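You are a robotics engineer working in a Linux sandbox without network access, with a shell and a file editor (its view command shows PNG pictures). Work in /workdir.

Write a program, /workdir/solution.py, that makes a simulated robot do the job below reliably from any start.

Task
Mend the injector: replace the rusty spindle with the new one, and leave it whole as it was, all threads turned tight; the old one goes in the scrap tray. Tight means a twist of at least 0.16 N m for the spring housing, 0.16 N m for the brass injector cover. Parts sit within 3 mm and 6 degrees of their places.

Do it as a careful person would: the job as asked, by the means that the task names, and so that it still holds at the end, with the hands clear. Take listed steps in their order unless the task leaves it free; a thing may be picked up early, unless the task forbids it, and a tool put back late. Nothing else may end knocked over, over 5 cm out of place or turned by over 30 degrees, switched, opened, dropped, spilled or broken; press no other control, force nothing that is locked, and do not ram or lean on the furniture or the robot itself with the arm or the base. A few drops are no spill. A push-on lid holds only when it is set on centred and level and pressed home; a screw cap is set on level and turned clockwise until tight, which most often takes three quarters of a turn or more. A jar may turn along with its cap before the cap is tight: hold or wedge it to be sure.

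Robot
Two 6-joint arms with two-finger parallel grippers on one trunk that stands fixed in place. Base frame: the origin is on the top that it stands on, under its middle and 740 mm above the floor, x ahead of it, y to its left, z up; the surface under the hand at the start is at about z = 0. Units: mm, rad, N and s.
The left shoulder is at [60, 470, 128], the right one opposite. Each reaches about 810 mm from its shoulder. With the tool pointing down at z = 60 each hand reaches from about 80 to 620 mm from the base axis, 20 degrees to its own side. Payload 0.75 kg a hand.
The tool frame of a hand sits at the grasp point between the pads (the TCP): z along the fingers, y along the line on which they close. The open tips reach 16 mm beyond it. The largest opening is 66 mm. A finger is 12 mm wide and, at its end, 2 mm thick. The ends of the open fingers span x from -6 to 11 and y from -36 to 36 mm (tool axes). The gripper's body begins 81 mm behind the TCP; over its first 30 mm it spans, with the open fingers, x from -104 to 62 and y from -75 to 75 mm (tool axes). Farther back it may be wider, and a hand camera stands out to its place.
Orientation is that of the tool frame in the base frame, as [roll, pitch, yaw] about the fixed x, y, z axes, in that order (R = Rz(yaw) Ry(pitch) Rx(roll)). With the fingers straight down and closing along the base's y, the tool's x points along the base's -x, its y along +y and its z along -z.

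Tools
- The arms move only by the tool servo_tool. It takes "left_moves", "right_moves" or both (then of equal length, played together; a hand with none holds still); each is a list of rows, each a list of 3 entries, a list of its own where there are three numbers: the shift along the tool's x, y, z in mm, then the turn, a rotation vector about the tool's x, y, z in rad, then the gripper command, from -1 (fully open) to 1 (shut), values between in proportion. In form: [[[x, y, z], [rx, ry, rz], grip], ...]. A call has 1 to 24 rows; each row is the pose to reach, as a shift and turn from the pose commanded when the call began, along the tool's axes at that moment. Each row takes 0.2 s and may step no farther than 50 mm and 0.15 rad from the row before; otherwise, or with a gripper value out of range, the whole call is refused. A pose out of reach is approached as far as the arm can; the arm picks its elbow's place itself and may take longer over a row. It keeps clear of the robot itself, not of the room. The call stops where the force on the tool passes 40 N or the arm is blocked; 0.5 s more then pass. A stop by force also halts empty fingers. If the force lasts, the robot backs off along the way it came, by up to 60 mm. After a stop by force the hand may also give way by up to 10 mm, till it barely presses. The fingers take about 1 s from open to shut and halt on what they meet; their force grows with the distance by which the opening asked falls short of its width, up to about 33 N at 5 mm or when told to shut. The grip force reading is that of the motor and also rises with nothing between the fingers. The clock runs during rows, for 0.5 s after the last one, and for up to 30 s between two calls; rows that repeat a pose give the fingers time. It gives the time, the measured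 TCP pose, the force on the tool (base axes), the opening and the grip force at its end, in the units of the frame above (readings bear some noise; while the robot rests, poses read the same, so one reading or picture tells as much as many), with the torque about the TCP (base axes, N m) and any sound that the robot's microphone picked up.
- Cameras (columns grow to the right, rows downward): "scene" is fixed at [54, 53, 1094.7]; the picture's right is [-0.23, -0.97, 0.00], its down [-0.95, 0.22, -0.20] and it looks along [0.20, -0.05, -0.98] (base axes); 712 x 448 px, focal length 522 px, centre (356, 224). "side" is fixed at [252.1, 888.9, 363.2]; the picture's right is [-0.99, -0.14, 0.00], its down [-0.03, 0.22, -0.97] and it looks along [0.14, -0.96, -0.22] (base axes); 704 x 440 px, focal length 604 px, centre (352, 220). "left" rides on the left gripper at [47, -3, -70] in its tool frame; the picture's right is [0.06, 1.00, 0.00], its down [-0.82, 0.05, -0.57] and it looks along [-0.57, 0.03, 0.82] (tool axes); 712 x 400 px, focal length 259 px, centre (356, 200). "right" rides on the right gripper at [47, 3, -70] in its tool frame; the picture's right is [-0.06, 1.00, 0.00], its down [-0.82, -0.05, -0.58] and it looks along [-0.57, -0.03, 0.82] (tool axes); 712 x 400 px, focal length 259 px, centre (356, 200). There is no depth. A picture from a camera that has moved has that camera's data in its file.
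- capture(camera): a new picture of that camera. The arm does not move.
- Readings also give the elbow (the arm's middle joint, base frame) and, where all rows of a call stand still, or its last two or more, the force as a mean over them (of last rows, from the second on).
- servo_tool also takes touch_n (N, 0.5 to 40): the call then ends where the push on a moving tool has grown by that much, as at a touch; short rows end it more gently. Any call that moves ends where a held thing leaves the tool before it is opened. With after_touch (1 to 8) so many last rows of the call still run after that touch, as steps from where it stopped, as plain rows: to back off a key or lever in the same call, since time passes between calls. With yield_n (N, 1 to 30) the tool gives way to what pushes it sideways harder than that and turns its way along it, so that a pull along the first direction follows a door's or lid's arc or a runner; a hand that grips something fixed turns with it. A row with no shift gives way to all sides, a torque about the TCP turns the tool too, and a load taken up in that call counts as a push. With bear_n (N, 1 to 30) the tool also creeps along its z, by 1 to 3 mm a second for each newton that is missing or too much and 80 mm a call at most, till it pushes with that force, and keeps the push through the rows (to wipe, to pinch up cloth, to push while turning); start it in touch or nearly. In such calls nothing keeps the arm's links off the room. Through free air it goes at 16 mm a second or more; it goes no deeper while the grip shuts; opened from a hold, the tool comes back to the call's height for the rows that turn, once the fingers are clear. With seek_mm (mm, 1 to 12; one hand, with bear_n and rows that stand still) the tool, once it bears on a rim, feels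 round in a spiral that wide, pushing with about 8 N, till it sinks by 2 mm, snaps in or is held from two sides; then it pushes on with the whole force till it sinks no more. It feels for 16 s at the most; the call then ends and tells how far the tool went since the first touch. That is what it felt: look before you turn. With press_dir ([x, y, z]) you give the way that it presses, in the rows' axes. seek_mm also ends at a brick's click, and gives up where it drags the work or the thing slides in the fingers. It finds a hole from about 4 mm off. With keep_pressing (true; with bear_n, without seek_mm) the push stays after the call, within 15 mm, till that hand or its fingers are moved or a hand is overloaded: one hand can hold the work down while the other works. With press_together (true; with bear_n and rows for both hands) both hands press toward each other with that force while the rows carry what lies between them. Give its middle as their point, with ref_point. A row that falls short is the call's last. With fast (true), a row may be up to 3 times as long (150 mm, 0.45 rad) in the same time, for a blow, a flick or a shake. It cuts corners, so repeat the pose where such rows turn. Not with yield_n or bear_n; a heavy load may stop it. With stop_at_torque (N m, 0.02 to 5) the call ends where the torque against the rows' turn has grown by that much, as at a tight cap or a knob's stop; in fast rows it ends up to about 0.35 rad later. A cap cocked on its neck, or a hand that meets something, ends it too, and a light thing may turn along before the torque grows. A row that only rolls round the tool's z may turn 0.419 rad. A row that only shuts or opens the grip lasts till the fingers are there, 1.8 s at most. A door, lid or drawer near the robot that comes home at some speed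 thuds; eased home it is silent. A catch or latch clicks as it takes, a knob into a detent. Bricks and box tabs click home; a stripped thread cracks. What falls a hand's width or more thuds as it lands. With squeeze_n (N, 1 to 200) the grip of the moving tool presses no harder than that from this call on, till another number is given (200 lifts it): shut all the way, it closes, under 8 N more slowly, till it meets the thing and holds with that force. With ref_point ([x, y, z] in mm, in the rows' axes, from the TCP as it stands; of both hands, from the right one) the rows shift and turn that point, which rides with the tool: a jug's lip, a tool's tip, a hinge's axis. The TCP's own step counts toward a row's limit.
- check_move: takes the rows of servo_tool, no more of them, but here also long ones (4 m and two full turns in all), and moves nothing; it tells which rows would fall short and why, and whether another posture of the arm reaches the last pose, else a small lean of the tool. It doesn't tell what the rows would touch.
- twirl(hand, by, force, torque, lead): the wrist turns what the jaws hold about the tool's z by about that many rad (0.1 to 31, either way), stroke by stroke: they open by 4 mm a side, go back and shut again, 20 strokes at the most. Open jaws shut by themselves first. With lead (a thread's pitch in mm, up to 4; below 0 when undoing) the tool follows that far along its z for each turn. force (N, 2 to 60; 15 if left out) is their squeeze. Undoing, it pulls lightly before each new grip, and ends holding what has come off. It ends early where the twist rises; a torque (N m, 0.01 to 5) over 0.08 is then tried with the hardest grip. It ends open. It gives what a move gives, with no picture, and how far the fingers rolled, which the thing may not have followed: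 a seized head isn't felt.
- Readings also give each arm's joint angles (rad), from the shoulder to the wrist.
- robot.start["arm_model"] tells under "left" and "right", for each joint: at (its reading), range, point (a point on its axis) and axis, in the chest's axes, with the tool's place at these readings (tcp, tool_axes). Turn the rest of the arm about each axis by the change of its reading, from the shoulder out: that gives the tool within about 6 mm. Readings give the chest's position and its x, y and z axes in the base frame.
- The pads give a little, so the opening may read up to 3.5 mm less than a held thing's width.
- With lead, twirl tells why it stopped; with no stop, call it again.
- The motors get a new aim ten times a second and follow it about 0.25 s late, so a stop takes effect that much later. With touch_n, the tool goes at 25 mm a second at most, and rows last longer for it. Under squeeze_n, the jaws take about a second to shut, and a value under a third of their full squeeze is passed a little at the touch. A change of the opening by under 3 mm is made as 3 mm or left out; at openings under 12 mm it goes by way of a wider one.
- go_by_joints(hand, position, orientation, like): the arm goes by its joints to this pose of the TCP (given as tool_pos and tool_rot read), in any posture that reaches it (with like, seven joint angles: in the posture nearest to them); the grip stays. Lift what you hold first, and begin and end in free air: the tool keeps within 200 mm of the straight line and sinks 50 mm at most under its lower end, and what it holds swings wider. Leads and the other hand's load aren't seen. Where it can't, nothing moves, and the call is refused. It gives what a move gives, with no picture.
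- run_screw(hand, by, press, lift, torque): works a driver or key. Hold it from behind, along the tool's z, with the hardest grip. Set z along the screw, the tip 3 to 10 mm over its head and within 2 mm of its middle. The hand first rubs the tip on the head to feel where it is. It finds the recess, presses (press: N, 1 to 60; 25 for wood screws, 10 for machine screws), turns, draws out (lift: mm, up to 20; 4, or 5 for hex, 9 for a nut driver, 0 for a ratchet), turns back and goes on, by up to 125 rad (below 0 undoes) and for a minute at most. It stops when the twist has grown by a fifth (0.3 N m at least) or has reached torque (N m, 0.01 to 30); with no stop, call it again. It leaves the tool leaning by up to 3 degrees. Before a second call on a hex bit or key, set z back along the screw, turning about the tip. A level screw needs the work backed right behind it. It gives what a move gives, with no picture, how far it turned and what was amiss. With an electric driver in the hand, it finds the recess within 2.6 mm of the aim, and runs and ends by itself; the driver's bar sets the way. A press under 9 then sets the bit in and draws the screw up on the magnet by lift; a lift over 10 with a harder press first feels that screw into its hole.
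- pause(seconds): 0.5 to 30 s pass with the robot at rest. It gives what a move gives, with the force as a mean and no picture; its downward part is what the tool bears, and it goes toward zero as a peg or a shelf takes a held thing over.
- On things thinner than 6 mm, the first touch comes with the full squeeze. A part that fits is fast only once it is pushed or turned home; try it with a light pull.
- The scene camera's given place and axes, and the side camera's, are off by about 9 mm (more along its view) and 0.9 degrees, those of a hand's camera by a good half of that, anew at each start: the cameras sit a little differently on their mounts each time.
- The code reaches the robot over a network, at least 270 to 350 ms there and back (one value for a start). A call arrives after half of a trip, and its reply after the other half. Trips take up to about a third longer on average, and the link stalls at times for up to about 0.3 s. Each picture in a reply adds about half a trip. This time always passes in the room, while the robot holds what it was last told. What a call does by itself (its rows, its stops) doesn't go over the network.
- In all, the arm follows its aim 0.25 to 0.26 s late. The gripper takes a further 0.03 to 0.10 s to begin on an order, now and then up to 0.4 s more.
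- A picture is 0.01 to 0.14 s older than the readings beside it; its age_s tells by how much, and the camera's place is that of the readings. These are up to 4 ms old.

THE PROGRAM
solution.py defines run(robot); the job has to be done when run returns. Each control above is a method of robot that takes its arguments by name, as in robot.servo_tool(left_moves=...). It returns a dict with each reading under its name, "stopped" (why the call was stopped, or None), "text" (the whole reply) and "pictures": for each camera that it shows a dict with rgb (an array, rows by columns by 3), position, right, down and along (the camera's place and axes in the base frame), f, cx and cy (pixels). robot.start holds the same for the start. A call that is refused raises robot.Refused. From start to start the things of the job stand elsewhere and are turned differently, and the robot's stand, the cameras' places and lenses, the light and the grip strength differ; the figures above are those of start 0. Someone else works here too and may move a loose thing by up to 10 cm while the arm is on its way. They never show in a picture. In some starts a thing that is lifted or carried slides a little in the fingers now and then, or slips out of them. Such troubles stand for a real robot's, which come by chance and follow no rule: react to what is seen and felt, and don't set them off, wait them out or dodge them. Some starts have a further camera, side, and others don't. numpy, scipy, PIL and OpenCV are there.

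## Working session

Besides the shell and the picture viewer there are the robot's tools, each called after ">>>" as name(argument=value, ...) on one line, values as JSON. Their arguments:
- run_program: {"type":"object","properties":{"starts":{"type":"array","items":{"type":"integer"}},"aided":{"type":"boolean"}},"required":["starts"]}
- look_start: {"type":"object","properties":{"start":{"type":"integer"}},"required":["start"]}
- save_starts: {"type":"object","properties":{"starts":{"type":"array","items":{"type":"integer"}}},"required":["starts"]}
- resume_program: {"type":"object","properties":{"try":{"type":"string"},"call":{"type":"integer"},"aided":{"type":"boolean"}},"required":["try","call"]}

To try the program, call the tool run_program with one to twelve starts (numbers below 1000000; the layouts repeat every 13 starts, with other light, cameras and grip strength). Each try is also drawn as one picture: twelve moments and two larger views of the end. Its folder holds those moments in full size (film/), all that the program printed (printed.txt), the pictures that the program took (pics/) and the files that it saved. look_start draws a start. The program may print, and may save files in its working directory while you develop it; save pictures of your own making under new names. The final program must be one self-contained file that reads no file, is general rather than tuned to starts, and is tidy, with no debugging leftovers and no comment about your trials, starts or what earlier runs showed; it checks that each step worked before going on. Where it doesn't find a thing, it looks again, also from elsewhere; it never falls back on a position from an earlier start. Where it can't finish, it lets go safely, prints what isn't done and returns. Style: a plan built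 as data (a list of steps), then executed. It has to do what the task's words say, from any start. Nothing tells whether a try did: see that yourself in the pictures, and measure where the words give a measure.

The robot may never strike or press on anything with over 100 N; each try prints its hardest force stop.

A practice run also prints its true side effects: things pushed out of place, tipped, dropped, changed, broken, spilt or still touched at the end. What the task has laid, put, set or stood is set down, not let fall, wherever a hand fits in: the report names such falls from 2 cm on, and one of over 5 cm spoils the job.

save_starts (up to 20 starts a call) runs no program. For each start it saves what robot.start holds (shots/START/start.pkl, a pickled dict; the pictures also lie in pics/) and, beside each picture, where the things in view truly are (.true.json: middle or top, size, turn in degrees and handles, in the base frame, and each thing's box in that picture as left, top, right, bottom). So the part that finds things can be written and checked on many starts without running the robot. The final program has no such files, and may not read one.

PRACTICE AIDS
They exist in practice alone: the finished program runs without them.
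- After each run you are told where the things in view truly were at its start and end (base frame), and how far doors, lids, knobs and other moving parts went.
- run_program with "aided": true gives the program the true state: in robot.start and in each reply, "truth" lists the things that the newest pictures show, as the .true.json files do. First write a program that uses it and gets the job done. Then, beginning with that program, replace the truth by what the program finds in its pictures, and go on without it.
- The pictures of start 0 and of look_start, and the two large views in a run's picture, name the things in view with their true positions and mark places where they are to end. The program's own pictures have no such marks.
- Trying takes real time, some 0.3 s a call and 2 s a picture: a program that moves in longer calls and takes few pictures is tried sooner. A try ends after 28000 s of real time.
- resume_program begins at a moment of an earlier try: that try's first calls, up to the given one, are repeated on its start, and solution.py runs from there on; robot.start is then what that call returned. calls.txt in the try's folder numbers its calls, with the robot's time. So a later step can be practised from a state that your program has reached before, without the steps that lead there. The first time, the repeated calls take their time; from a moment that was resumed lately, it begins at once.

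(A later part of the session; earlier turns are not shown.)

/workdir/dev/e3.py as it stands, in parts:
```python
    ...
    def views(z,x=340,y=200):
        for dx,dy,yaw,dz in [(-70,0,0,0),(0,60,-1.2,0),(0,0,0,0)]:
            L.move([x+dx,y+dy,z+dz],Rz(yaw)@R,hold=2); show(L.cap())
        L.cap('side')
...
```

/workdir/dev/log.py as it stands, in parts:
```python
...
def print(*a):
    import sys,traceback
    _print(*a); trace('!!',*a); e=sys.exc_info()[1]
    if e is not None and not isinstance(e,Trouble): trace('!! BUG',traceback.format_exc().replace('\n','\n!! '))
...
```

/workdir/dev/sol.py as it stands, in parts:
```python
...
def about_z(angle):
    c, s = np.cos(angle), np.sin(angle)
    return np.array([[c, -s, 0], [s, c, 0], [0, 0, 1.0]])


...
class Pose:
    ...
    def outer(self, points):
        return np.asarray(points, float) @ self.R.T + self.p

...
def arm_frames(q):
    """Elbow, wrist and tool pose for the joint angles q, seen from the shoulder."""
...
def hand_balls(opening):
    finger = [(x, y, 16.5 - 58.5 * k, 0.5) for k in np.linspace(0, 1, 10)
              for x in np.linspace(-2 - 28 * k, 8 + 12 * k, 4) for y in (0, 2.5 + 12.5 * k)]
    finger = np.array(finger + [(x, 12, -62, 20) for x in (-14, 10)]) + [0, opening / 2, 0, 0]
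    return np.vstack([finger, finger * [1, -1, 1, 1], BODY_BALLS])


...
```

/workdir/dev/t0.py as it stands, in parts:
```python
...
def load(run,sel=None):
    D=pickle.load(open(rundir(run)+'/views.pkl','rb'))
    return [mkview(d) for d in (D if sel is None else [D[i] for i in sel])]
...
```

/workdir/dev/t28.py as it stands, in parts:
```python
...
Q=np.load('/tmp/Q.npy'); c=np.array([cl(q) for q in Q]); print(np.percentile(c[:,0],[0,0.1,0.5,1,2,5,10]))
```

```bash
cd /workdir/dev; cat >> t28.py <<'EOF'
print('----')
B=hand_balls(40)
fin=np.array([p[-1] for p,t in P if 'every row' in t])
bad=np.vstack([bad,[[0.23,-0.22,2.72,-0.7,1.0,-0.8],[-0.75,-0.35,2.76,-0.85,0.52,-1.65],[0.32,-0.15,2.71,-0.79,1.07,2.55]]])
def C(qs): return np.array([arm_frames(q)[2].outer(B[:,:3])@about_z(q[0]) for q in qs])
co,cb=C(fin),C(bad)
def rep(name,f):
    a,b=(f(co)-B[:,3]).min(1),(f(cb)-B[:,3]).min(1)
    th=np.percentile(b,[50,90,100]); print(name,th,[(a<t).mean().round(3) for t in th],b[-3:]); return a,b
for H in (0,40,80,150): rep('drum %d'%H,lambda c:np.hypot(np.hypot(c[...,0],c[...,1]),np.maximum(c[...,2]-H,0)))
for bx in (0,20,40):
  for by in (0,20,40):
    for H in (0,40): rep('box %d %d %d'%(bx,by,H),lambda c:np.sqrt(np.maximum(abs(c[...,0])-bx,0)**2+np.maximum(abs(c[...,1])-by,0)**2+np.maximum(c[...,2]-H,0)**2))
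a,b=rep('drum',lambda c:np.hypot(np.hypot(c[...,0],c[...,1]),np.maximum(c[...,2]-40,0)))
d=np.hypot(np.hypot(cb[...,0],cb[...,1]),np.maximum(cb[...,2]-40,0))-B[:,3]
for i in np.argsort(-b)[:14]: print(bad[i],b[i].round(),cb[i,d[i].argmin()],B[d[i].argmin()])
EOF
python3 t28.py | sed -n '/----/,$p'
```

```text
----
drum 0 [ 93.28 115.67 122.29] [np.float64(0.19), np.float64(0.548), np.float64(0.645)] [77.48 80.94 82.94]
drum 40 [ 91.33 114.65 122.22] [np.float64(0.248), np.float64(0.604), np.float64(0.672)] [77.48 80.94 82.94]
drum 80 [ 90.74 114.14 122.22] [np.float64(0.257), np.float64(0.6), np.float64(0.684)] [77.48 80.94 82.94]
drum 150 [ 90.74 114.14 122.22] [np.float64(0.259), np.float64(0.604), np.float64(0.685)] [77.48 80.94 82.94]
box 0 0 0 [ 93.28 115.67 122.29] [np.float64(0.19), np.float64(0.548), np.float64(0.645)] [77.48 80.94 82.94]
box 0 0 40 [ 91.33 114.65 122.22] [np.float64(0.248), np.float64(0.604), np.float64(0.672)] [77.48 80.94 82.94]
box 0 20 0 [ 90.01 112.77 117.32] [np.float64(0.192), np.float64(0.544), np.float64(0.612)] [73.19 79.27 73.76]
box 0 20 40 [ 87.95 111.4  117.32] [np.float64(0.247), np.float64(0.6), np.float64(0.651)] [73.19 79.27 73.76]
box 0 40 0 [ 88.18 109.8  114.75] [np.float64(0.179), np.float64(0.522), np.float64(0.594)] [67.41 79.27 68.17]
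box 0 40 40 [ 85.81 108.14 114.34] [np.float64(0.253), np.float64(0.588), np.float64(0.648)] [67.41 79.27 68.17]
box 20 0 0 [ 74.65  96.87 102.3 ] [np.float64(0.177), np.float64(0.543), np.float64(0.626)] [58.29 61.3  63.9 ]
box 20 0 40 [ 72.07  94.66 102.23] [np.float64(0.243), np.float64(0.588), np.float64(0.663)] [58.29 61.3  63.9 ]
box 20 20 0 [70.96 93.37 97.32] [np.float64(0.168), np.float64(0.543), np.float64(0.588)] [54.5  59.27 55.63]
box 20 20 40 [68.18 92.61 97.32] [np.float64(0.233), np.float64(0.605), np.float64(0.65)] [54.5  59.27 55.63]
box 20 40 0 [68.35 90.34 94.75] [np.float64(0.163), np.float64(0.515), np.float64(0.577)] [47.85 59.27 48.57]
box 20 40 40 [66.35 88.29 94.73] [np.float64(0.248), np.float64(0.588), np.float64(0.646)] [47.85 59.27 48.57]
box 40 0 0 [55.62 77.28 83.93] [np.float64(0.141), np.float64(0.517), np.float64(0.616)] [39.62 41.87 45.43]
box 40 0 40 [53.22 75.76 83.93] [np.float64(0.23), np.float64(0.582), np.float64(0.67)] [39.62 41.87 45.43]
box 40 20 0 [52.57 73.8  80.5 ] [np.float64(0.153), np.float64(0.512), np.float64(0.617)] [34.55 39.27 38.71]
box 40 20 40 [48.57 73.36 80.5 ] [np.float64(0.224), np.float64(0.607), np.float64(0.672)] [34.55 39.27 38.71]
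box 40 40 0 [49.87 70.78 75.32] [np.float64(0.156), np.float64(0.495), np.float64(0.558)] [28.66 39.27 29.29]
box 40 40 40 [46.41 69.2  75.32] [np.float64(0.231), np.float64(0.595), np.float64(0.646)] [28.66 39.27 29.29]
drum [ 91.33 114.65 122.22] [np.float64(0.248), np.float64(0.604), np.float64(0.672)] [77.48 80.94 82.94]
[-0.26  0.1   2.43 -0.43  1.46 -0.45] 122.0 [142.2   -2.61   4.3 ] [ 20.  64. -92.  20.]
[ 0.94 -0.02  2.36 -0.33  1.61 -0.18] 118.0 [107.9  -50.18 -45.54] [ 8.  22.5 16.5  0.5]
[-0.62  0.03  2.4  -0.28  1.44  2.57] 118.0 [110.94 -41.74 -78.81] [ -2.  -22.5  16.5   0.5]
[-0.75 -0.13  2.44  0.26  1.43 -2.65] 117.0 [136.45 -16.58  35.16] [-20.  64. -92.  20.]
[-0.78  0.01  2.47  0.38  1.31 -2.71] 117.0 [137.32  -3.37  -2.13] [-20.  64. -92.  20.]
[-0.67  0.16  2.48  0.47  1.33 -2.9 ] 117.0 [136.91   0.42 -30.61] [-20.  64. -92.  20.]
[-0.81  0.18  2.45  0.56  1.59 -2.57] 117.0 [135.3   19.76  13.84] [-20.  64. -92.  20.]
[ 0.33  0.14  2.45 -0.53  1.58  2.83] 116.0 [135.51  -6.66   3.27] [-20. -64. -92.  20.]
[-0.82  0.02  2.34  0.27  1.61 -2.51] 115.0 [108.81  40.15 -46.23] [-2.  22.5 16.5  0.5]
[-0.72 -0.02  2.49 -0.41  1.26  2.7 ] 115.0 [134.75  -0.69  -4.31] [-20. -64. -92.  20.]
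[ 0.54  0.03  2.45 -0.48  1.6  -0.24] 114.0 [134.25   1.54  17.11] [ 20.  64. -92.  20.]
[ 0.83 -0.21  2.47 -0.33  1.41 -0.31] 114.0 [132.75  15.27  33.15] [ 20.  64. -92.  20.]
[ 0.27 -0.17  2.43 -0.08  1.45  2.72] 113.0 [123.76 -32.19 103.69] [ -95.  -15. -125.   30.]
[-0.94 -0.2   2.41  0.24  1.47 -2.45] 113.0 [130.99  -8.84  59.29] [-20.  64. -92.  20.]
```

```bash
cd /workdir/dev; cat >> t28.py <<'EOF'
print('====')
def axispts(qs,z0,z1,x=0): return np.array([arm_frames(q)[2].outer([[x,0,z] for z in np.linspace(z0,z1,15)])@about_z(q[0]) for q in qs])
for z0,z1 in ((-200,0),(-200,-60),(-140,-60),(-100,16),(-100,-40),(-120,-80)):
  for H in (0,60,200):
    f=lambda c:np.hypot(np.hypot(c[...,0],c[...,1]),np.maximum(c[...,2]-H,0)).min(1)
    a,b=f(axispts(fin,z0,z1)),f(axispts(bad,z0,z1)); th=np.percentile(b,[50,90,100]); print(z0,z1,H,th,[float((a<t).mean().round(2)) for t in th],b[-3:])
# learnt from joint angles alone
from itertools import product
X=lambda Q:np.c_[Q[:,1],Q[:,2],np.cos(Q[:,3])*Q[:,4],np.abs(np.sin(Q[:,3])),Q[:,4],np.ones(len(Q))]
from scipy.optimize import minimize
A_,B_=X(fin),X(bad)
w=minimize(lambda w:np.logaddexp(0,A_@w).mean()+np.logaddexp(0,-B_@w).mean()+1e-5*w[:-1]@w[:-1],np.zeros(6)).x
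a,b=A_@w,B_@w; th=np.percentile(b,[50,10,0]); print(w,th,[(a>t).mean() for t in th],b[-3:])
EOF
python3 t28.py | sed -n '/====/,$p'
```

```text
====
-200 0 0 [150.77 169.52 181.59] [0.12, 0.3, 0.47] [162.28 171.83 165.8 ]
-200 0 60 [150.77 168.98 181.59] [0.15, 0.36, 0.53] [162.28 154.6  165.8 ]
-200 0 200 [150.77 168.98 181.59] [0.18, 0.38, 0.56] [162.28 153.4  165.8 ]
-200 -60 0 [164.91 176.43 182.03] [0.21, 0.37, 0.46] [162.28 171.83 165.8 ]
-200 -60 60 [164.77 176.42 182.03] [0.27, 0.42, 0.52] [162.28 154.6  165.8 ]
-200 -60 200 [164.77 176.42 182.03] [0.29, 0.45, 0.55] [162.28 153.4  165.8 ]
-140 -60 0 [164.91 176.69 182.03] [0.19, 0.34, 0.43] [162.28 177.1  165.8 ]
-140 -60 60 [164.78 176.42 182.03] [0.22, 0.37, 0.47] [162.28 174.97 165.8 ]
-140 -60 200 [164.78 176.42 182.03] [0.22, 0.37, 0.47] [162.28 174.97 165.8 ]
-100 16 0 [147.94 169.52 190.65] [0.09, 0.26, 0.49] [162.28 190.65 165.8 ]
-100 16 60 [147.94 169.52 190.65] [0.1, 0.28, 0.51] [162.28 190.65 165.8 ]
-100 16 200 [147.94 169.52 190.65] [0.1, 0.28, 0.51] [162.28 190.65 165.8 ]
-100 -40 0 [160.36 170.14 190.65] [0.15, 0.24, 0.49] [162.28 190.65 165.8 ]
-100 -40 60 [160.36 170.1  190.65] [0.17, 0.27, 0.51] [162.28 190.65 165.8 ]
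-100 -40 200 [160.36 170.1  190.65] [0.17, 0.27, 0.51] [162.28 190.65 165.8 ]
-120 -80 0 [168.59 182.89 193.58] [0.2, 0.4, 0.52] [162.28 182.98 165.8 ]
-120 -80 60 [168.56 182.67 193.38] [0.24, 0.44, 0.56] [162.28 182.7  165.8 ]
-120 -80 200 [168.56 182.67 193.38] [0.24, 0.44, 0.56] [162.28 182.7  165.8 ]
[  12.03   44.94   26.35    4.37  -11.38 -127.68] [ 1.76  0.48 -1.44] [np.float64(0.04081632653061224), np.float64(0.12074829931972789), np.float64(0.3163265306122449)] [ 3.51 -1.44  3.08]
```

```bash
cd /workdir; sed -n '/== fit the spring 1/,/== fit the spring 4/p' runs/027_start59/log.txt | grep -v "^notice" | cut -c1-260; cat dev/show.py dev/t20.py
```

```text
== fit the spring 1 855.80
   [view 99]
   [view 100]
   [view 101]
   [view 102]
search blue pressure spring [([360.0, 411.0, 13.0], 0.43, 0.41), ([362.0, 410.0, 12.0], 0.51, 0.49), ([362.0, 411.0, 12.0], 0.51, 0.48)]
   [view 103]
   [view 104]
   [view 105]
   [view 106]
search blue pressure spring [([362.0, 412.0, 11.0], 0.41, 0.39), ([362.0, 409.0, 12.0], 0.38, 0.36), ([362.0, 411.0, 10.0], 0.4, 0.38)]
search blue pressure spring [([144.0, 198.0, 117.0], 0.31, 0.1), ([204.0, 7.0, 13.0], 0.72, 0.15), ([205.0, 6.0, 14.0], 0.71, 0.16)]
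   [view 107]
   [view 108]
   [view 109]
   [view 110]
   [view 111]
   [view 112]
   [view 113]
   [view 114]
   [view 115]
   [view 116]
   [view 117]
   [view 118]
search blue pressure spring [([500.0, 694.0, 9.0], 0.38, 0.28), ([504.0, 690.0, 9.0], 0.37, 0.31), ([500.0, 693.0, 9.0], 0.38, 0.31)]
   [view 119]
   [view 120]
   [view 121]
   [view 122]
   [view 123]
   [view 124]
   [view 125]
   [view 126]
   [view 127]
   [view 128]
   [view 129]
search blue pressure spring [([510.0, 871.0, 10.0], 0.36, 0.35), ([511.0, 873.0, 11.0], 0.4, 0.39), ([510.0, 868.0, 10.0], 0.41, 0.39)]
   [view 130]
   [view 131]
   ~moved 1044.30 paraffin tin [542.0, 858.0, 60.0] -> [535.0, 834.0, 64.0] 6 tool [492.41 831.46 141.09]
!! Trouble in the step 'fit the spring': the left arm fell short
== fit the spring 2 1044.30
relay blue pressure spring left [341.55 461.18   0.  ] [0. 0. 1.] 24.08
   ~moved 1078.90 paraffin tin [535.0, 833.0, 64.0] -> [559.0, 854.0, 60.0] 0 tool [514.73 826.66 138.14]
   ~force 1078.90 [-13.9, -13.8, 23.5] [514.73 826.66 138.14]
   [view 132]
   ~reply 1081.90 stopped in row 8 (left hand): the force on the tool passed its limit at 40 N (the readings are from after the stop); the commanded pose is now the measured one ['stops so far: 1, the hardest at 40 N', 'stopped in row 8 (left hand): the force 
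!! Trouble in the step 'fit the spring': the left arm was stopped: stopped in row 8 (left hand): the force on the tool passed its limit at 40 N (the readings are from after the stop); the commanded pose is now the measured one
== fit the spring 3 1081.90
relay blue pressure spring left [341.55 461.18   0.  ] [0. 0. 1.] 24.08
   [view 133]
   ~moved 1119.40 paraffin tin [559.0, 853.0, 60.0] -> [536.0, 838.0, 71.0] 23 tool [487.97 831.79 139.52]
   [view 134]
   ~moved 1123.80 paraffin tin [536.0, 838.0, 71.0] -> [529.0, 880.0, 43.0] 90 tool [460.05 891.59  86.64]
   [view 135]
refit blue pressure spring [492.7  873.63  10.29] [-5.95  1.69  0.45] 0.12 601
!! Trouble in the step 'fit the spring': the blue pressure spring is not where it was
== fit the spring 4 1123.80
from t0 import *
ids=[int(a) for a in sys.argv[2:]]
V=load(sys.argv[1],ids)
sheet([label(whole(v),f'{i} {v.tag} {v.d["clock"]}') for i,v in zip(ids,V)],2 if len(V)<7 else 3)
from t0 import *
run=sys.argv[1]; th=THINGS[sys.argv[2]]; ids=[int(a) for a in sys.argv[3:]]
ims=[];ims2=[]
for i,v in zip(ids,load(run,ids)):
    p=v.poses.get(th)
    if v.d['held']: p=v.tool@Pose(*v.d['held'][1:])
    c=th.middle(p) if p else np.array(v.truth[th.name]['centre'])
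    half=max(25,int(v.f*th.height*0.5/length(c-v.camera.p)*1.3+v.f*14/length(c-v.camera.p)))
    ims.append(label(cv2.resize(crop(v,[],c,half,4),(240,240),interpolation=cv2.INTER_AREA),i)); ims2.append(cv2.resize(crop(v,[(th,p)] if p else [],c,half,4),(240,240),interpolation=cv2.INTER_AREA))
sheet(ims+ims2,len(ids))
```

```bash
cd /workdir; sed -n '/== set the spring aside 0/,/== set the spring aside 3/p' runs/027_start63/log.txt | grep -v "^notice" | cut -c1-260 | tr '\n' '|' | sed 's/|   \[view/ [v/g' | tr '|' '\n'; echo; sed -n '/== fit the new spindle 0/,/== fit the new spindle 3/p' runs/027_start57/log.txt | grep -v "^notice" | cut -c1-260| tr '\n' '|' | sed 's/|   \[view/ [v/g' | tr '|' '\n'
```

```text
== set the spring aside 0 444.80 [v 49] [v 50] [v 51]
refit blue pressure spring [244.75 201.06 104.8 ] [-0.    0.42 -0.2 ] 0.84 560
  way left 0.25 7.42 [-0.97 -0.04  1.96 -0.    1.24  0.09] [v 52]
refit blue pressure spring [244.91 201.25 104.77] [ 0.16  0.19 -0.02] 0.85 186 [v 53]
refit blue pressure spring [245.04 201.31 104.71] [ 0.14  0.06 -0.06] 0.83 179
closed blue pressure spring 18.70 
 true [  0.   1. 118.] tilt 0 [v 54]
measure blue pressure spring [ 3.49 -0.05 25.7 ] [ 0.77 -0.71 -0.  ] [0.77, 0.77, 0.75, 0.75, 0.77, 0.62] 116
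bias blue pressure spring [-0.2   0.01  0.37] [0.41 0.33 0.68] [v 55]
measure blue pressure spring [ 3.69 -0.01 25.42] [-0.37  0.04 -0.  ] [0.85, 0.85, 0.85, 0.85, 0.85, 0.85] 135
   ~DROP blue pressure spring [182.56 197.47 165.13]
   ~reply 496.20 None ['heard: thud']
!! Trouble in the step 'set the spring aside': forced drop
== set the spring aside 1 496.20 [v 56] [v 57] [v 58] [v 59]
search blue pressure spring [([211.0, 241.0, 23.0], 0.4, 0.14), ([315.0, -53.0, 13.0], 0.33, 0.13), ([316.0, -53.0, 13.0], 0.36, 0.14)] [v 60] [v 61] [v 62] [v 63] [v 64] [v 65] [v 66] [v 67] [v 68] [v 69] [v 70] [v 71]
search blue pressure spring [([209.0, 153.0, 21.0], 0.38, 0.15), ([295.0, 28.0, 9.0], 0.52, 0.19), ([295.0, 29.0, 9.0], 0.52, 0.19)] [v 72] [v 73] [v 74] [v 75] [v 76] [v 77] [v 78] [v 79] [v 80] [v 81] [v 82]
search blue pressure spring [([640.0, 829.0, 10.0], 0.33, 0.27), ([643.0, 832.0, 10.0], 0.46, 0.38), ([644.0, 833.0, 10.0], 0.45, 0.37)] [v 83] [v 84] [v 85] [v 86]
search blue pressure spring [([598.0, 770.0, 7.0], 0.44, 0.36), ([640.0, 829.0, 11.0], 0.32, 0.31), ([640.0, 829.0, 11.0], 0.32, 0.31)]
search blue pressure spring [([610.0, 677.0, 10.0], 0.44, 0.21), ([603.0, -397.0, 10.0], 0.33, 0.3), ([607.0, 681.0, 10.0], 0.39, 0.27)] [v 87] [v 88] [v 89] [v 90] [v 91] [v 92] [v 93] [v 94] [v 95] [v 96] [v 97]
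calibrate 205 10122 0.41 [-23.91   3.94  -6.46  94.36  20.27 -19.86   0.85   2.14  -1.45  -4.19  -2.23   2.83   4.6    1.71  11.8   -5.52] [v 98] [v 99] [v 100] [v 101] [v 102] [v 103] [v 104] [v 105] [v 106] [v 107] [v 108]
search blue pressure spring [([610.0, 677.0, 10.0], 0.44, 0.21), ([607.0, 681.0, 10.0], 0.39, 0.27), ([608.0, 705.0, 8.0], 0.46, 0.27)]
!! Trouble in the step 'set the spring aside': the blue pressure spring is nowhere to be seen
== set the spring aside 2 760.70 [v 109] [v 110] [v 111] [v 112]
search blue pressure spring [([272.0, 255.0, 22.0], 0.0, 0.0), ([257.0, 168.0, 20.0], 0.0, 0.0), ([250.0, 200.0, 117.0], 0.3, 0.11)] [v 113] [v 114] [v 115] [v 116] [v 117] [v 118] [v 119] [v 120] [v 121] [v 122] [v 123] [v 124]
search blue pressure spring [([376.0, -70.0, 15.0], 0.19, 0.07), ([376.0, -64.0, 13.0], 0.21, 0.08), ([240.0, 201.0, 116.0], 0.29, 0.11)] [v 125] [v 126] [v 127] [v 128] [v 129] [v 130] [v 131] [v 132] [v 133] [v 134] [v 135]
search blue pressure spring [([609.0, 706.0, 7.0], 0.49, 0.28), ([639.0, 835.0, 10.0], 0.46, 0.38), ([638.0, 833.0, 10.0], 0.46, 0.39)] [v 136] [v 137] [v 138] [v 139]
search blue pressure spring [([634.0, 830.0, 11.0], 0.32, 0.31), ([596.0, 770.0, 8.0], 0.42, 0.4), ([597.0, 769.0, 8.0], 0.45, 0.42)]
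search blue pressure spring [([609.0, 674.0, 10.0], 0.4, 0.16), ([609.0, 675.0, 10.0], 0.35, 0.14), ([609.0, 706.0, 7.0], 0.49, 0.28)] [v 140] [v 141] [v 142] [v 143] [v 144] [v 145] [v 146] [v 147] [v 148] [v 149] [v 150]
search blue pressure spring [([609.0, 674.0, 10.0], 0.4, 0.16), ([609.0, 675.0, 10.0], 0.35, 0.14), ([609.0, 706.0, 7.0], 0.49, 0.28)]
!! Trouble in the step 'set the spring aside': the blue pressure spring is nowhere to be seen
== set the spring aside 3 986.40

== fit the new spindle 0 642.60 [v 73] [v 74] [v 75]
refit new spindle [167.91  63.18  -1.05] [-0.02 -0.01 -0.17] 0.71 762
  way left 0.64 2.46 [-1.26  0.27  1.8  -0.02  1.02  0.96] [v 76]
refit new spindle [167.64  63.28  -1.02] [-0.27  0.11  0.02] 0.77 279 [v 77]
refit new spindle [167.54  63.5   -0.92] [-0.1   0.22  0.1 ] 0.74 293
closed new spindle 8.50 
 true [ -68. -128.   38.] tilt 0 [v 78]
measure new spindle [11.95 -0.48 62.21] [ 0.35  0.03 -0.05] [0.73, 0.73, 0.73, 0.73, 0.73, 0.73] 181
bias new spindle [ 1.16 -0.08 -2.61] [ 1.57 -0.46 -2.41] [v 79]
measure new spindle [10.08 -0.41 64.69] [-0.22 -0.63  0.03] [0.73, 0.73, 0.73, 0.74, 0.73, 0.73] 181
   ~DROP new spindle [228.   161.9  176.75]
!! Trouble in the step 'fit the new spindle': forced drop
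== fit the new spindle 1 696.50 [v 80] [v 81] [v 82] [v 83]
search new spindle [([384.0, 261.0, 10.0], 0.25, 0.2), ([381.0, 250.0, 10.0], 0.29, 0.25), ([241.0, 126.0, 20.0], 0.27, 0.26)] [v 84] [v 85] [v 86] [v 87] [v 88] [v 89] [v 90] [v 91] [v 92] [v 93] [v 94] [v 95]
search new spindle [([398.0, 236.0, 38.0], 0.11, 0.1), ([241.0, 185.0, 101.0], 0.18, 0.18), ([428.0, 166.0, 38.0], 0.24, 0.0)] [v 96] [v 97] [v 98] [v 99] [v 100] [v 101] [v 102] [v 103] [v 104] [v 105] [v 106]
search new spindle [([106.0, 744.0, 9.0], 0.34, 0.31), ([585.0, -330.0, 9.0], 0.36, 0.3), ([576.0, -442.0, 12.0], 0.21, 0.2)] [v 107] [v 108] [v 109] [v 110] [v 111] [v 112] [v 113] [v 114] [v 115] [v 116] [v 117]
calibrate 174 8805 0.37 [-45.3   -1.65   0.07  32.93 -12.24 -17.95   0.79   1.68  -1.77   8.21   1.2   -3.76   2.22   1.12 -25.24  -5.52] [v 118] [v 119] [v 120] [v 121] [v 122] [v 123] [v 124] [v 125] [v 126] [v 127] [v 128]
search new spindle [([618.0, 667.0, 10.0], 0.34, 0.3), ([620.0, 671.0, 10.0], 0.33, 0.29), ([578.0, -433.0, 11.0], 0.29, 0.29)]
!! Trouble in the step 'fit the new spindle': the new spindle is nowhere to be seen
== fit the new spindle 2 942.40 [v 129] [v 130] [v 131] [v 132]
search new spindle [([356.0, 291.0, 11.0], 0.24, 0.19), ([342.0, 250.0, 11.0], 0.27, 0.08), ([251.0, 187.0, 99.0], 0.29, 0.28)] [v 133] [v 134] [v 135] [v 136] [v 137] [v 138] [v 139] [v 140] [v 141] [v 142] [v 143] [v 144]
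search new spindle [([237.0, 183.0, 102.0], 0.19, 0.19), ([432.0, 71.0, 37.0], 0.17, 0.17), ([108.0, 516.0, 37.0], 0.4, 0.0)] [v 145] [v 146] [v 147] [v 148] [v 149] [v 150] [v 151] [v 152] [v 153] [v 154] [v 155]
search new spindle [([573.0, -409.0, 9.0], 0.35, 0.35), ([78.0, 658.0, 9.0], 0.37, 0.35), ([71.0, 648.0, 9.0], 0.3, 0.28)] [v 156] [v 157] [v 158] [v 159] [v 160] [v 161] [v 162] [v 163] [v 164] [v 165] [v 166]
search new spindle [([97.0, 687.0, 8.0], 0.4, 0.39), ([71.0, 648.0, 9.0], 0.29, 0.27), ([94.0, 720.0, 11.0], 0.39, 0.38)]
search new spindle [([79.0, 658.0, 9.0], 0.36, 0.35), ([71.0, 648.0, 9.0], 0.29, 0.27), ([94.0, 720.0, 11.0], 0.39, 0.38)]
search new spindle [([90.0, 653.0, 9.0], 0.41, 0.39), ([79.0, 658.0, 9.0], 0.36, 0.35), ([71.0, 648.0, 9.0], 0.29, 0.27)]
!! Trouble in the step 'fit the new spindle': the new spindle is nowhere to be seen
== fit the new spindle 3 1151.90
```

```bash
cd /workdir/dev; python3 t20.py 027_start59 "blue pressure spring" 103 104 105 106; cp ../m0.png ../m1.png; python3 show.py 027_start63 56 57 58 59 60 61;  python3 - <<'EOF'
import pickle
D=pickle.load(open('/workdir/runs/027_start63/views.pkl','rb'))
for i in (55,56,60,70,100,200): print(i,D[i]['truth'].get('blue pressure spring'))
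D=pickle.load(open('/workdir/runs/027_start59/views.pkl','rb'))
for i in (104,): print(i,D[i]['truth'].get('blue pressure spring'))
D=pickle.load(open('/workdir/runs/027_start57/views.pkl','rb'))
for i in (81,): print(i,D[i]['truth'].get('new spindle'))
EOF
```

```text
55 {'name': 'blue pressure spring', 'centre': [240.0, 200.0, 173.0], 'size': [20.0, 20.0, 25.0], 'yaw': -90.0, 'tilt': 0, 'foot_top_z': [160.0, 185.0]}
56 {'name': 'blue pressure spring', 'centre': [234.0, 221.0, 25.0], 'size': [20.0, 20.0, 25.0], 'yaw': -67.0, 'tilt': 180, 'foot_top_z': [12.0, 37.0]}
60 {'name': 'blue pressure spring', 'centre': [234.0, 221.0, 25.0], 'size': [20.0, 20.0, 25.0], 'yaw': -67.0, 'tilt': 180, 'foot_top_z': [12.0, 37.0]}
70 {'name': 'blue pressure spring', 'centre': [234.0, 221.0, 25.0], 'size': [20.0, 20.0, 25.0], 'yaw': -67.0, 'tilt': 180, 'foot_top_z': [12.0, 37.0]}
100 {'name': 'blue pressure spring', 'centre': [234.0, 221.0, 25.0], 'size': [20.0, 20.0, 25.0], 'yaw': -67.0, 'tilt': 180, 'foot_top_z': [12.0, 37.0]}
200 {'name': 'blue pressure spring', 'centre': [234.0, 221.0, 25.0], 'size': [20.0, 20.0, 25.0], 'yaw': -67.0, 'tilt': 180, 'foot_top_z': [12.0, 37.0]}
104 {'name': 'blue pressure spring', 'centre': [362.0, 408.0, 13.0], 'size': [20.0, 20.0, 25.0], 'yaw': -20.0, 'tilt': 180, 'foot_top_z': [0.0, 25.0]}
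81 {'name': 'new spindle', 'centre': [229.0, 173.0, 100.0], 'size': [20.0, 20.0, 75.0], 'yaw': -132.0, 'tilt': 0, 'foot_top_z': [62.0, 137.0]}
```

View /workdir/m1.png

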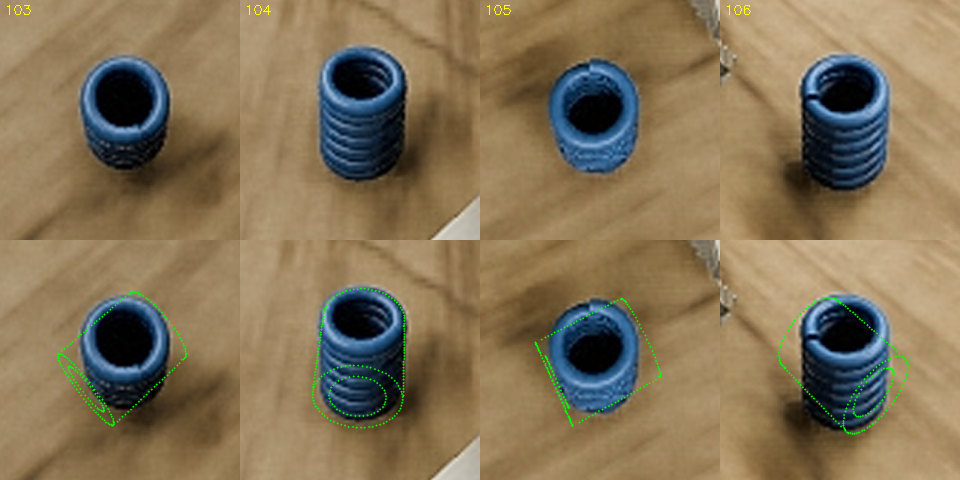

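View /workdir/runs/027_start63/film.png

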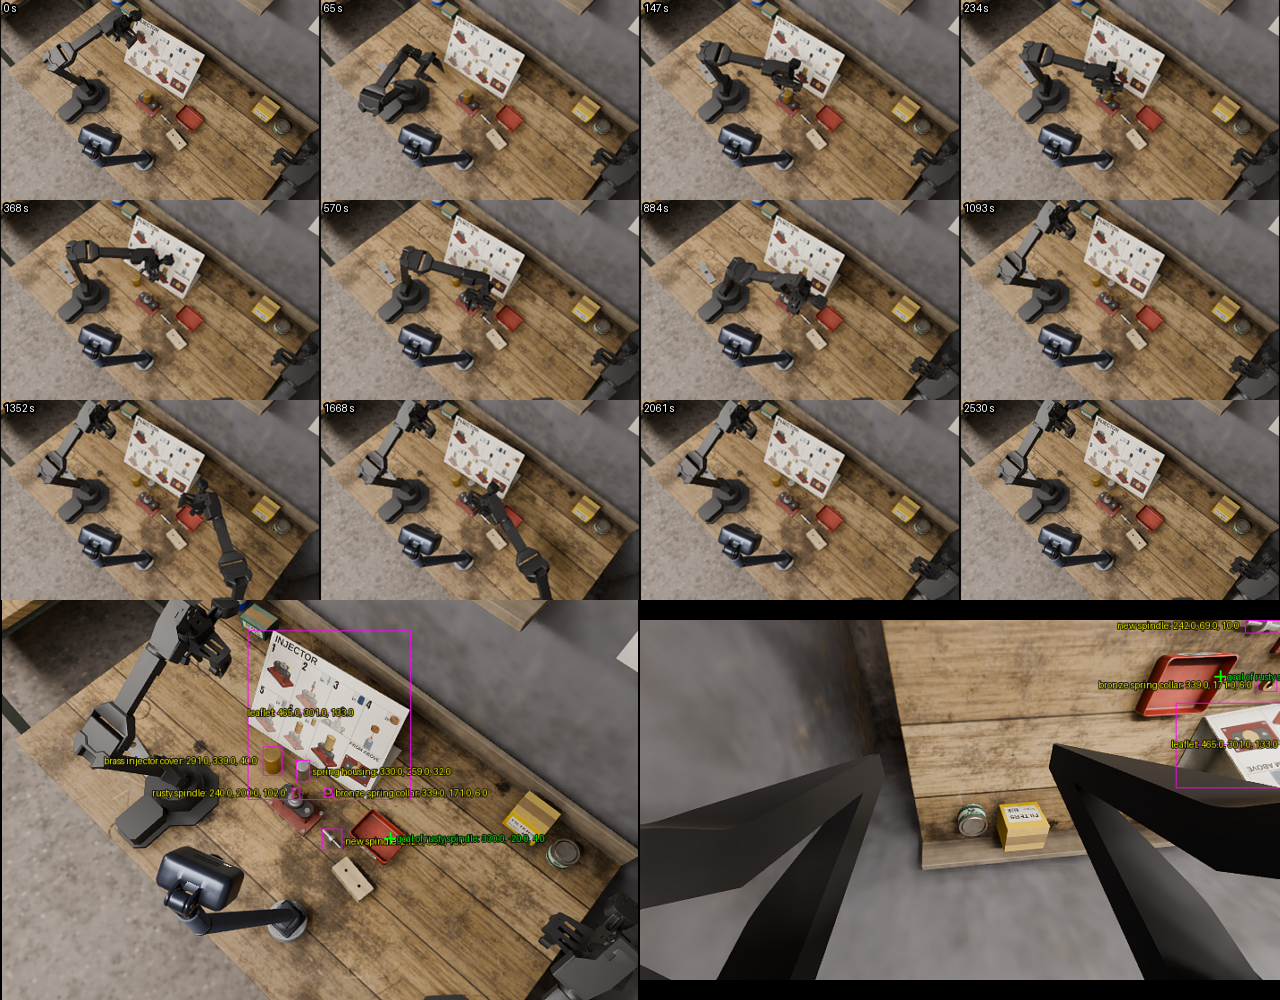

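```bash
cd /workdir; grep -a "DROP\|~moved" runs/027_start61/log.txt | cut -c1-200; sed -n '/== fit the collar 0/,/== fit the collar 8/p' runs/027_start61/log.txt | grep -v "^notice" | cut -c1-220 | tr '\n' '|' | sed 's/|   \[view/ [v/g' | tr '|' '\n'
```

```text
   ~moved 221.10 brass injector cover [240.0, 200.0, 119.0] -> [239.0, 202.0, 132.0] 1 tool [246.92 202.74 147.96]
   ~moved 342.80 spring housing [240.0, 200.0, 121.0] -> [240.0, 202.0, 136.0] 1 tool [246.7  202.33 144.46]
   ~DROP spring housing [274.65 333.32 155.57]
   ~DROP bronze spring collar [257.28 214.34 173.23]
   ~DROP rusty spindle [339.23  -4.22 124.7 ]
   ~DROP new spindle [245.67 202.03 178.46]
   ~moved 1669.50 spring housing [301.0, 167.0, 21.0] -> [336.0, 163.0, 18.0] 90 tool [347.5  141.34 156.92]
   ~moved 2071.40 spring housing [198.0, 60.0, 18.0] -> [202.0, 67.0, 18.0] 90 tool [202.68  63.6   19.27]
== fit the collar 0 1466.40
!! Trouble in the step 'fit the collar': the bronze spring collar is out of reach
== fit the collar 1 1466.40 [v 218] [v 219] [v 220] [v 221]
search rusty spindle [([371.0, 207.0, 9.0], 0.37, 0.35), ([303.0, -9.0, 18.0], 0.39, 0.36), ([375.0, 208.0, 10.0], 0.41, 0.39)]
search bronze spring collar [([481.0, 68.0, 11.0], 0.63, 0.51), ([373.0, 207.0, 9.0], 0.59, 0.55), ([373.0, 207.0, 9.0], 0.59, 0.56)] [v 222] [v 223] [v 224] [v 225]
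search bronze spring collar [([373.0, 207.0, 10.0], 0.58, 0.54), ([373.0, 208.0, 8.0], 0.57, 0.53), ([374.0, 208.0, 8.0], 0.57, 0.54)]
!! Trouble in the step 'fit the collar': the bronze spring collar is out of reach
== fit the collar 2 1525.50 [v 226] [v 227] [v 228] [v 229]
search rusty spindle [([371.0, 207.0, 10.0], 0.37, 0.35), ([303.0, -7.0, 18.0], 0.38, 0.36), ([375.0, 208.0, 10.0], 0.43, 0.41)]
search bronze spring collar [([373.0, 207.0, 9.0], 0.57, 0.53), ([373.0, 207.0, 9.0], 0.58, 0.55), ([364.0, 72.0, 11.0], 0.8, 0.59)] [v 230] [v 231] [v 232] [v 233]
search bronze spring collar [([374.0, 62.0, 3.0], 0.18, 0.17), ([376.0, 129.0, 10.0], 0.21, 0.19), ([368.0, 66.0, 12.0], 0.23, 0.21)]
search bronze spring collar [([373.0, 207.0, 10.0], 0.57, 0.53), ([373.0, 207.0, 9.0], 0.57, 0.53), ([373.0, 207.0, 9.0], 0.58, 0.55)] [v 234] [v 235] [v 236] [v 237]
search bronze spring collar [([372.0, 207.0, 10.0], 0.58, 0.55), ([373.0, 207.0, 10.0], 0.58, 0.54), ([372.0, 207.0, 10.0], 0.58, 0.55)]
relay brass injector cover left [266.79 352.22   0.  ] [0. 0. 1.] 0.57 [v 238] [v 239] [v 240]
refit brass injector cover [346.72 140.26  -0.23] [ 0.43 -0.6  -0.15] 0.78 674
  way left 0.25 0.29 [-0.85  0.36  1.63 -0.02  1.18 -0.35] [v 241]
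refit brass injector cover [347.07 140.31  -0.28] [ 0.35  0.05 -0.05] 0.85 219 [v 242]
refit brass injector cover [347.19 140.09  -0.11] [ 0.12 -0.22  0.17] 0.72 212
closed brass injector cover 46.60 
 true [100. -61.  40.] tilt 0 [v 243]
measure brass injector cover [-0.57  0.89 62.67] [ 0.05 -0.01  0.  ] [0.72, 0.72, 0.72, 0.72, 0.72, 0.72] 144
bias brass injector cover [ 0.62 -0.02 -1.22] [-0.31  1.42 -1.72]
   ~moved 1669.50 spring housing [301.0, 167.0, 21.0] -> [336.0, 163.0, 18.0] 90 tool [347.5  141.34 156.92] [v 244]
measure brass injector cover [-1.79  0.81 64.16] [-0.01 -0.34 -0.  ] [0.75, 0.75, 0.75, 0.75, 0.75, 0.75] 154 [v 245]
measure brass injector cover [-1.72  0.82 64.48] [0.02 0.14 0.  ] [0.77, 0.77, 0.77, 0.77, 0.77, 0.77] 154
down brass injector cover [-0.65 -0.58 -2.27] 
 true [ 18. 150.  40.] tilt 0 [v 246]
refit brass injector cover [264.74 352.08  -0.13] [-1.39  0.42 -0.13] 0.75 228
relay bronze spring collar left [202.46  64.72  10.6 ] [ 0.87 -0.5   0.  ] 56.94 [v 247] [v 248] [v 249]
refit bronze spring collar [367.93 206.09  10.23] [ 0.49  0.59 -0.05] 0.46 488
search spring housing [([344.0, 167.0, 18.0], 0.58, 0.54), ([344.0, 166.0, 18.0], 0.71, 0.66), ([344.0, 166.0, 18.0], 0.71, 0.66)]
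knurl 0.17 0.01
!! Trouble in the step 'fit the collar': there is no way to take the bronze spring collar
== fit the collar 3 1721.90
!! Trouble in the step 'fit the collar': the bronze spring collar is out of reach
== fit the collar 4 1727.10 [v 250] [v 251] [v 252] [v 253]
search rusty spindle [([305.0, -33.0, 16.0], 0.48, 0.42), ([375.0, 208.0, 9.0], 0.49, 0.47), ([371.0, 207.0, 10.0], 0.49, 0.47)]
search bronze spring collar [([372.0, 207.0, 10.0], 0.62, 0.59), ([372.0, 207.0, 11.0], 0.63, 0.59), ([372.0, 207.0, 10.0], 0.63, 0.59)] [v 254] [v 255] [v 256] [v 257]
search bronze spring collar [([373.0, 207.0, 10.0], 0.52, 0.49), ([374.0, 208.0, 9.0], 0.5, 0.47), ([373.0, 207.0, 10.0], 0.53, 0.5)]
search bronze spring collar [([289.0, 245.0, 22.0], 0.42, 0.37), ([366.0, 145.0, 11.0], 0.54, 0.35), ([288.0, 222.0, 21.0], 0.58, 0.42)] [v 258] [v 259] [v 260] [v 261]
search bronze spring collar [([294.0, 232.0, 11.0], 0.32, 0.23), ([368.0, 17.0, 16.0], 0.63, 0.35), ([369.0, 18.0, 16.0], 0.63, 0.35)]
search bronze spring collar [([303.0, -35.0, 16.0], 0.53, 0.37), ([289.0, 245.0, 22.0], 0.42, 0.37), ([366.0, 145.0, 11.0], 0.54, 0.35)] [v 262] [v 263] [v 264] [v 265] [v 266] [v 267] [v 268] [v 269] [v 270] [v 271] [v 272] [v 273]
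search bronze spring collar [([474.0, 76.0, 10.0], 0.35, 0.31), ([293.0, 234.0, 12.0], 0.35, 0.32), ([294.0, 232.0, 12.0], 0.34, 0.31)] [v 274] [v 275] [v 276] [v 277] [v 278] [v 279] [v 280] [v 281] [v 282] [v 283] [v 284]
search bronze spring collar [([602.0, -324.0, 11.0], 0.28, 0.28), ([295.0, 234.0, 11.0], 0.38, 0.37), ([294.0, 234.0, 11.0], 0.37, 0.36)] [v 285] [v 286] [v 287] [v 288] [v 289] [v 290] [v 291] [v 292] [v 293] [v 294] [v 295]
search rusty spindle [([372.0, 207.0, 9.0], 0.48, 0.47), ([372.0, 208.0, 11.0], 0.52, 0.51), ([306.0, 5.0, 16.0], 0.48, 0.47)]
search bronze spring collar [([613.0, -325.0, 6.0], 0.28, 0.28), ([326.0, -82.0, 11.0], 0.24, 0.0), ([328.0, -78.0, 10.0], 0.25, 0.0)]
relay spring housing left [234.51  46.22  18.  ] [-0.87  0.5   0.  ] 43.30 [v 296] [v 297] [v 298]
refit spring housing [341.43 133.16  16.82] [-0.33 -0.55 -2.07] 0.70 654
  way left 12.13 5.05 [-0.98  0.66  1.4   0.33  1.6   0.56] [v 299]
refit spring housing [341.56 133.4   16.86] [0.13 0.24 0.04] 0.65 175 [v 300]
refit spring housing [341.32 132.97  16.79] [-0.24 -0.42 -0.08] 0.57 171
closed spring housing 35.00 
 true [ 97. -37.  18.] tilt 90 [v 301]
measure spring housing [-30.01   1.27 -19.22] [ 0.11 -2.91 -0.18] [0.68, 0.68, 0.69, 0.66, 0.68, 0.55] 117
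bias spring housing [ 0.93 -0.03 -1.28] [ 0.17  1.77 -1.87] [v 302]
swung 0.58 0.43 (0.45, 0.65, 8)
measure spring housing [-31.08   1.35 -17.58] [ 0.17  0.22 -0.25] [0.58, 0.58, 0.58, 0.57, 0.57, 0.58] 116 [v 303]
measure spring housing [-30.45   1.82 -18.73] [ 0.27 -1.98 -0.45] [0.65, 0.65, 0.67, 0.65, 0.64, 0.65] 115
down spring housing [-0.31  0.58 -1.15] 
 true [ -42. -140.   18.] tilt 90
   ~moved 2071.40 spring housing [198.0, 60.0, 18.0] -> [202.0, 67.0, 18.0] 90 tool [202.68  63.6   19.27] [v 304]
refit spring housing [238.49  54.04  18.02] [4.31 7.27 0.02] 0.42 178 [v 305] [v 306] [v 307]
refit spring housing [237.72  52.75  15.67] [ 3.54  5.98 -2.33] 0.66 653
relay bronze spring collar left [344.29 567.89  10.6 ] [0.5  0.87 0.  ] 69.67 [v 308] [v 309] [v 310]
refit bronze spring collar [377.05 208.79   9.44] [-0.4  0.1 -0.6] 0.47 478
!! Trouble in the step 'fit the collar': there is no way to take the bronze spring collar
== fit the collar 5 2124.90
!! Trouble in the step 'fit the collar': the bronze spring collar is out of reach
== fit the collar 6 2128.20 [v 311] [v 312] [v 313] [v 314]
search rusty spindle [([305.0, -29.0, 17.0], 0.43, 0.37), ([371.0, 207.0, 9.0], 0.41, 0.39), ([375.0, 208.0, 9.0], 0.45, 0.43)]
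search bronze spring collar [([294.0, 241.0, 14.0], 0.5, 0.45), ([373.0, 207.0, 10.0], 0.6, 0.57), ([372.0, 207.0, 10.0], 0.6, 0.57)] [v 315] [v 316] [v 317] [v 318]
search bronze spring collar [([374.0, 208.0, 8.0], 0.56, 0.52), ([372.0, 207.0, 10.0], 0.57, 0.53), ([373.0, 207.0, 10.0], 0.57, 0.54)]
relay bronze spring collar left [344.29 567.89  10.6 ] [0.5  0.87 0.  ] 54.45 [v 319] [v 320] [v 321]
refit bronze spring collar [378.36 208.64   9.61] [ 0.75 -0.26 -0.63] 0.40 473
!! Trouble in the step 'fit the collar': the bronze spring collar is not where it was
== fit the collar 7 2210.20 [v 322] [v 323] [v 324] [v 325]
search rusty spindle [([289.0, 238.0, 21.0], 0.35, 0.33), ([371.0, 208.0, 9.0], 0.41, 0.39), ([375.0, 208.0, 10.0], 0.47, 0.45)]
search bronze spring collar [([373.0, 208.0, 10.0], 0.61, 0.57), ([372.0, 207.0, 10.0], 0.6, 0.56), ([373.0, 207.0, 10.0], 0.61, 0.57)] [v 326] [v 327] [v 328] [v 329]
search bronze spring collar [([374.0, 208.0, 8.0], 0.56, 0.52), ([373.0, 207.0, 10.0], 0.56, 0.53), ([372.0, 207.0, 10.0], 0.56, 0.53)]
relay bronze spring collar left [344.29 567.89  10.6 ] [0.5  0.87 0.  ] 54.44 [v 330] [v 331] [v 332]
refit bronze spring collar [377.57 208.75   9.77] [-0.09 -0.05 -0.46] 0.49 474
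!! Trouble in the step 'fit the collar': there is no way to take the bronze spring collar
== fit the collar 8 2287.00
```

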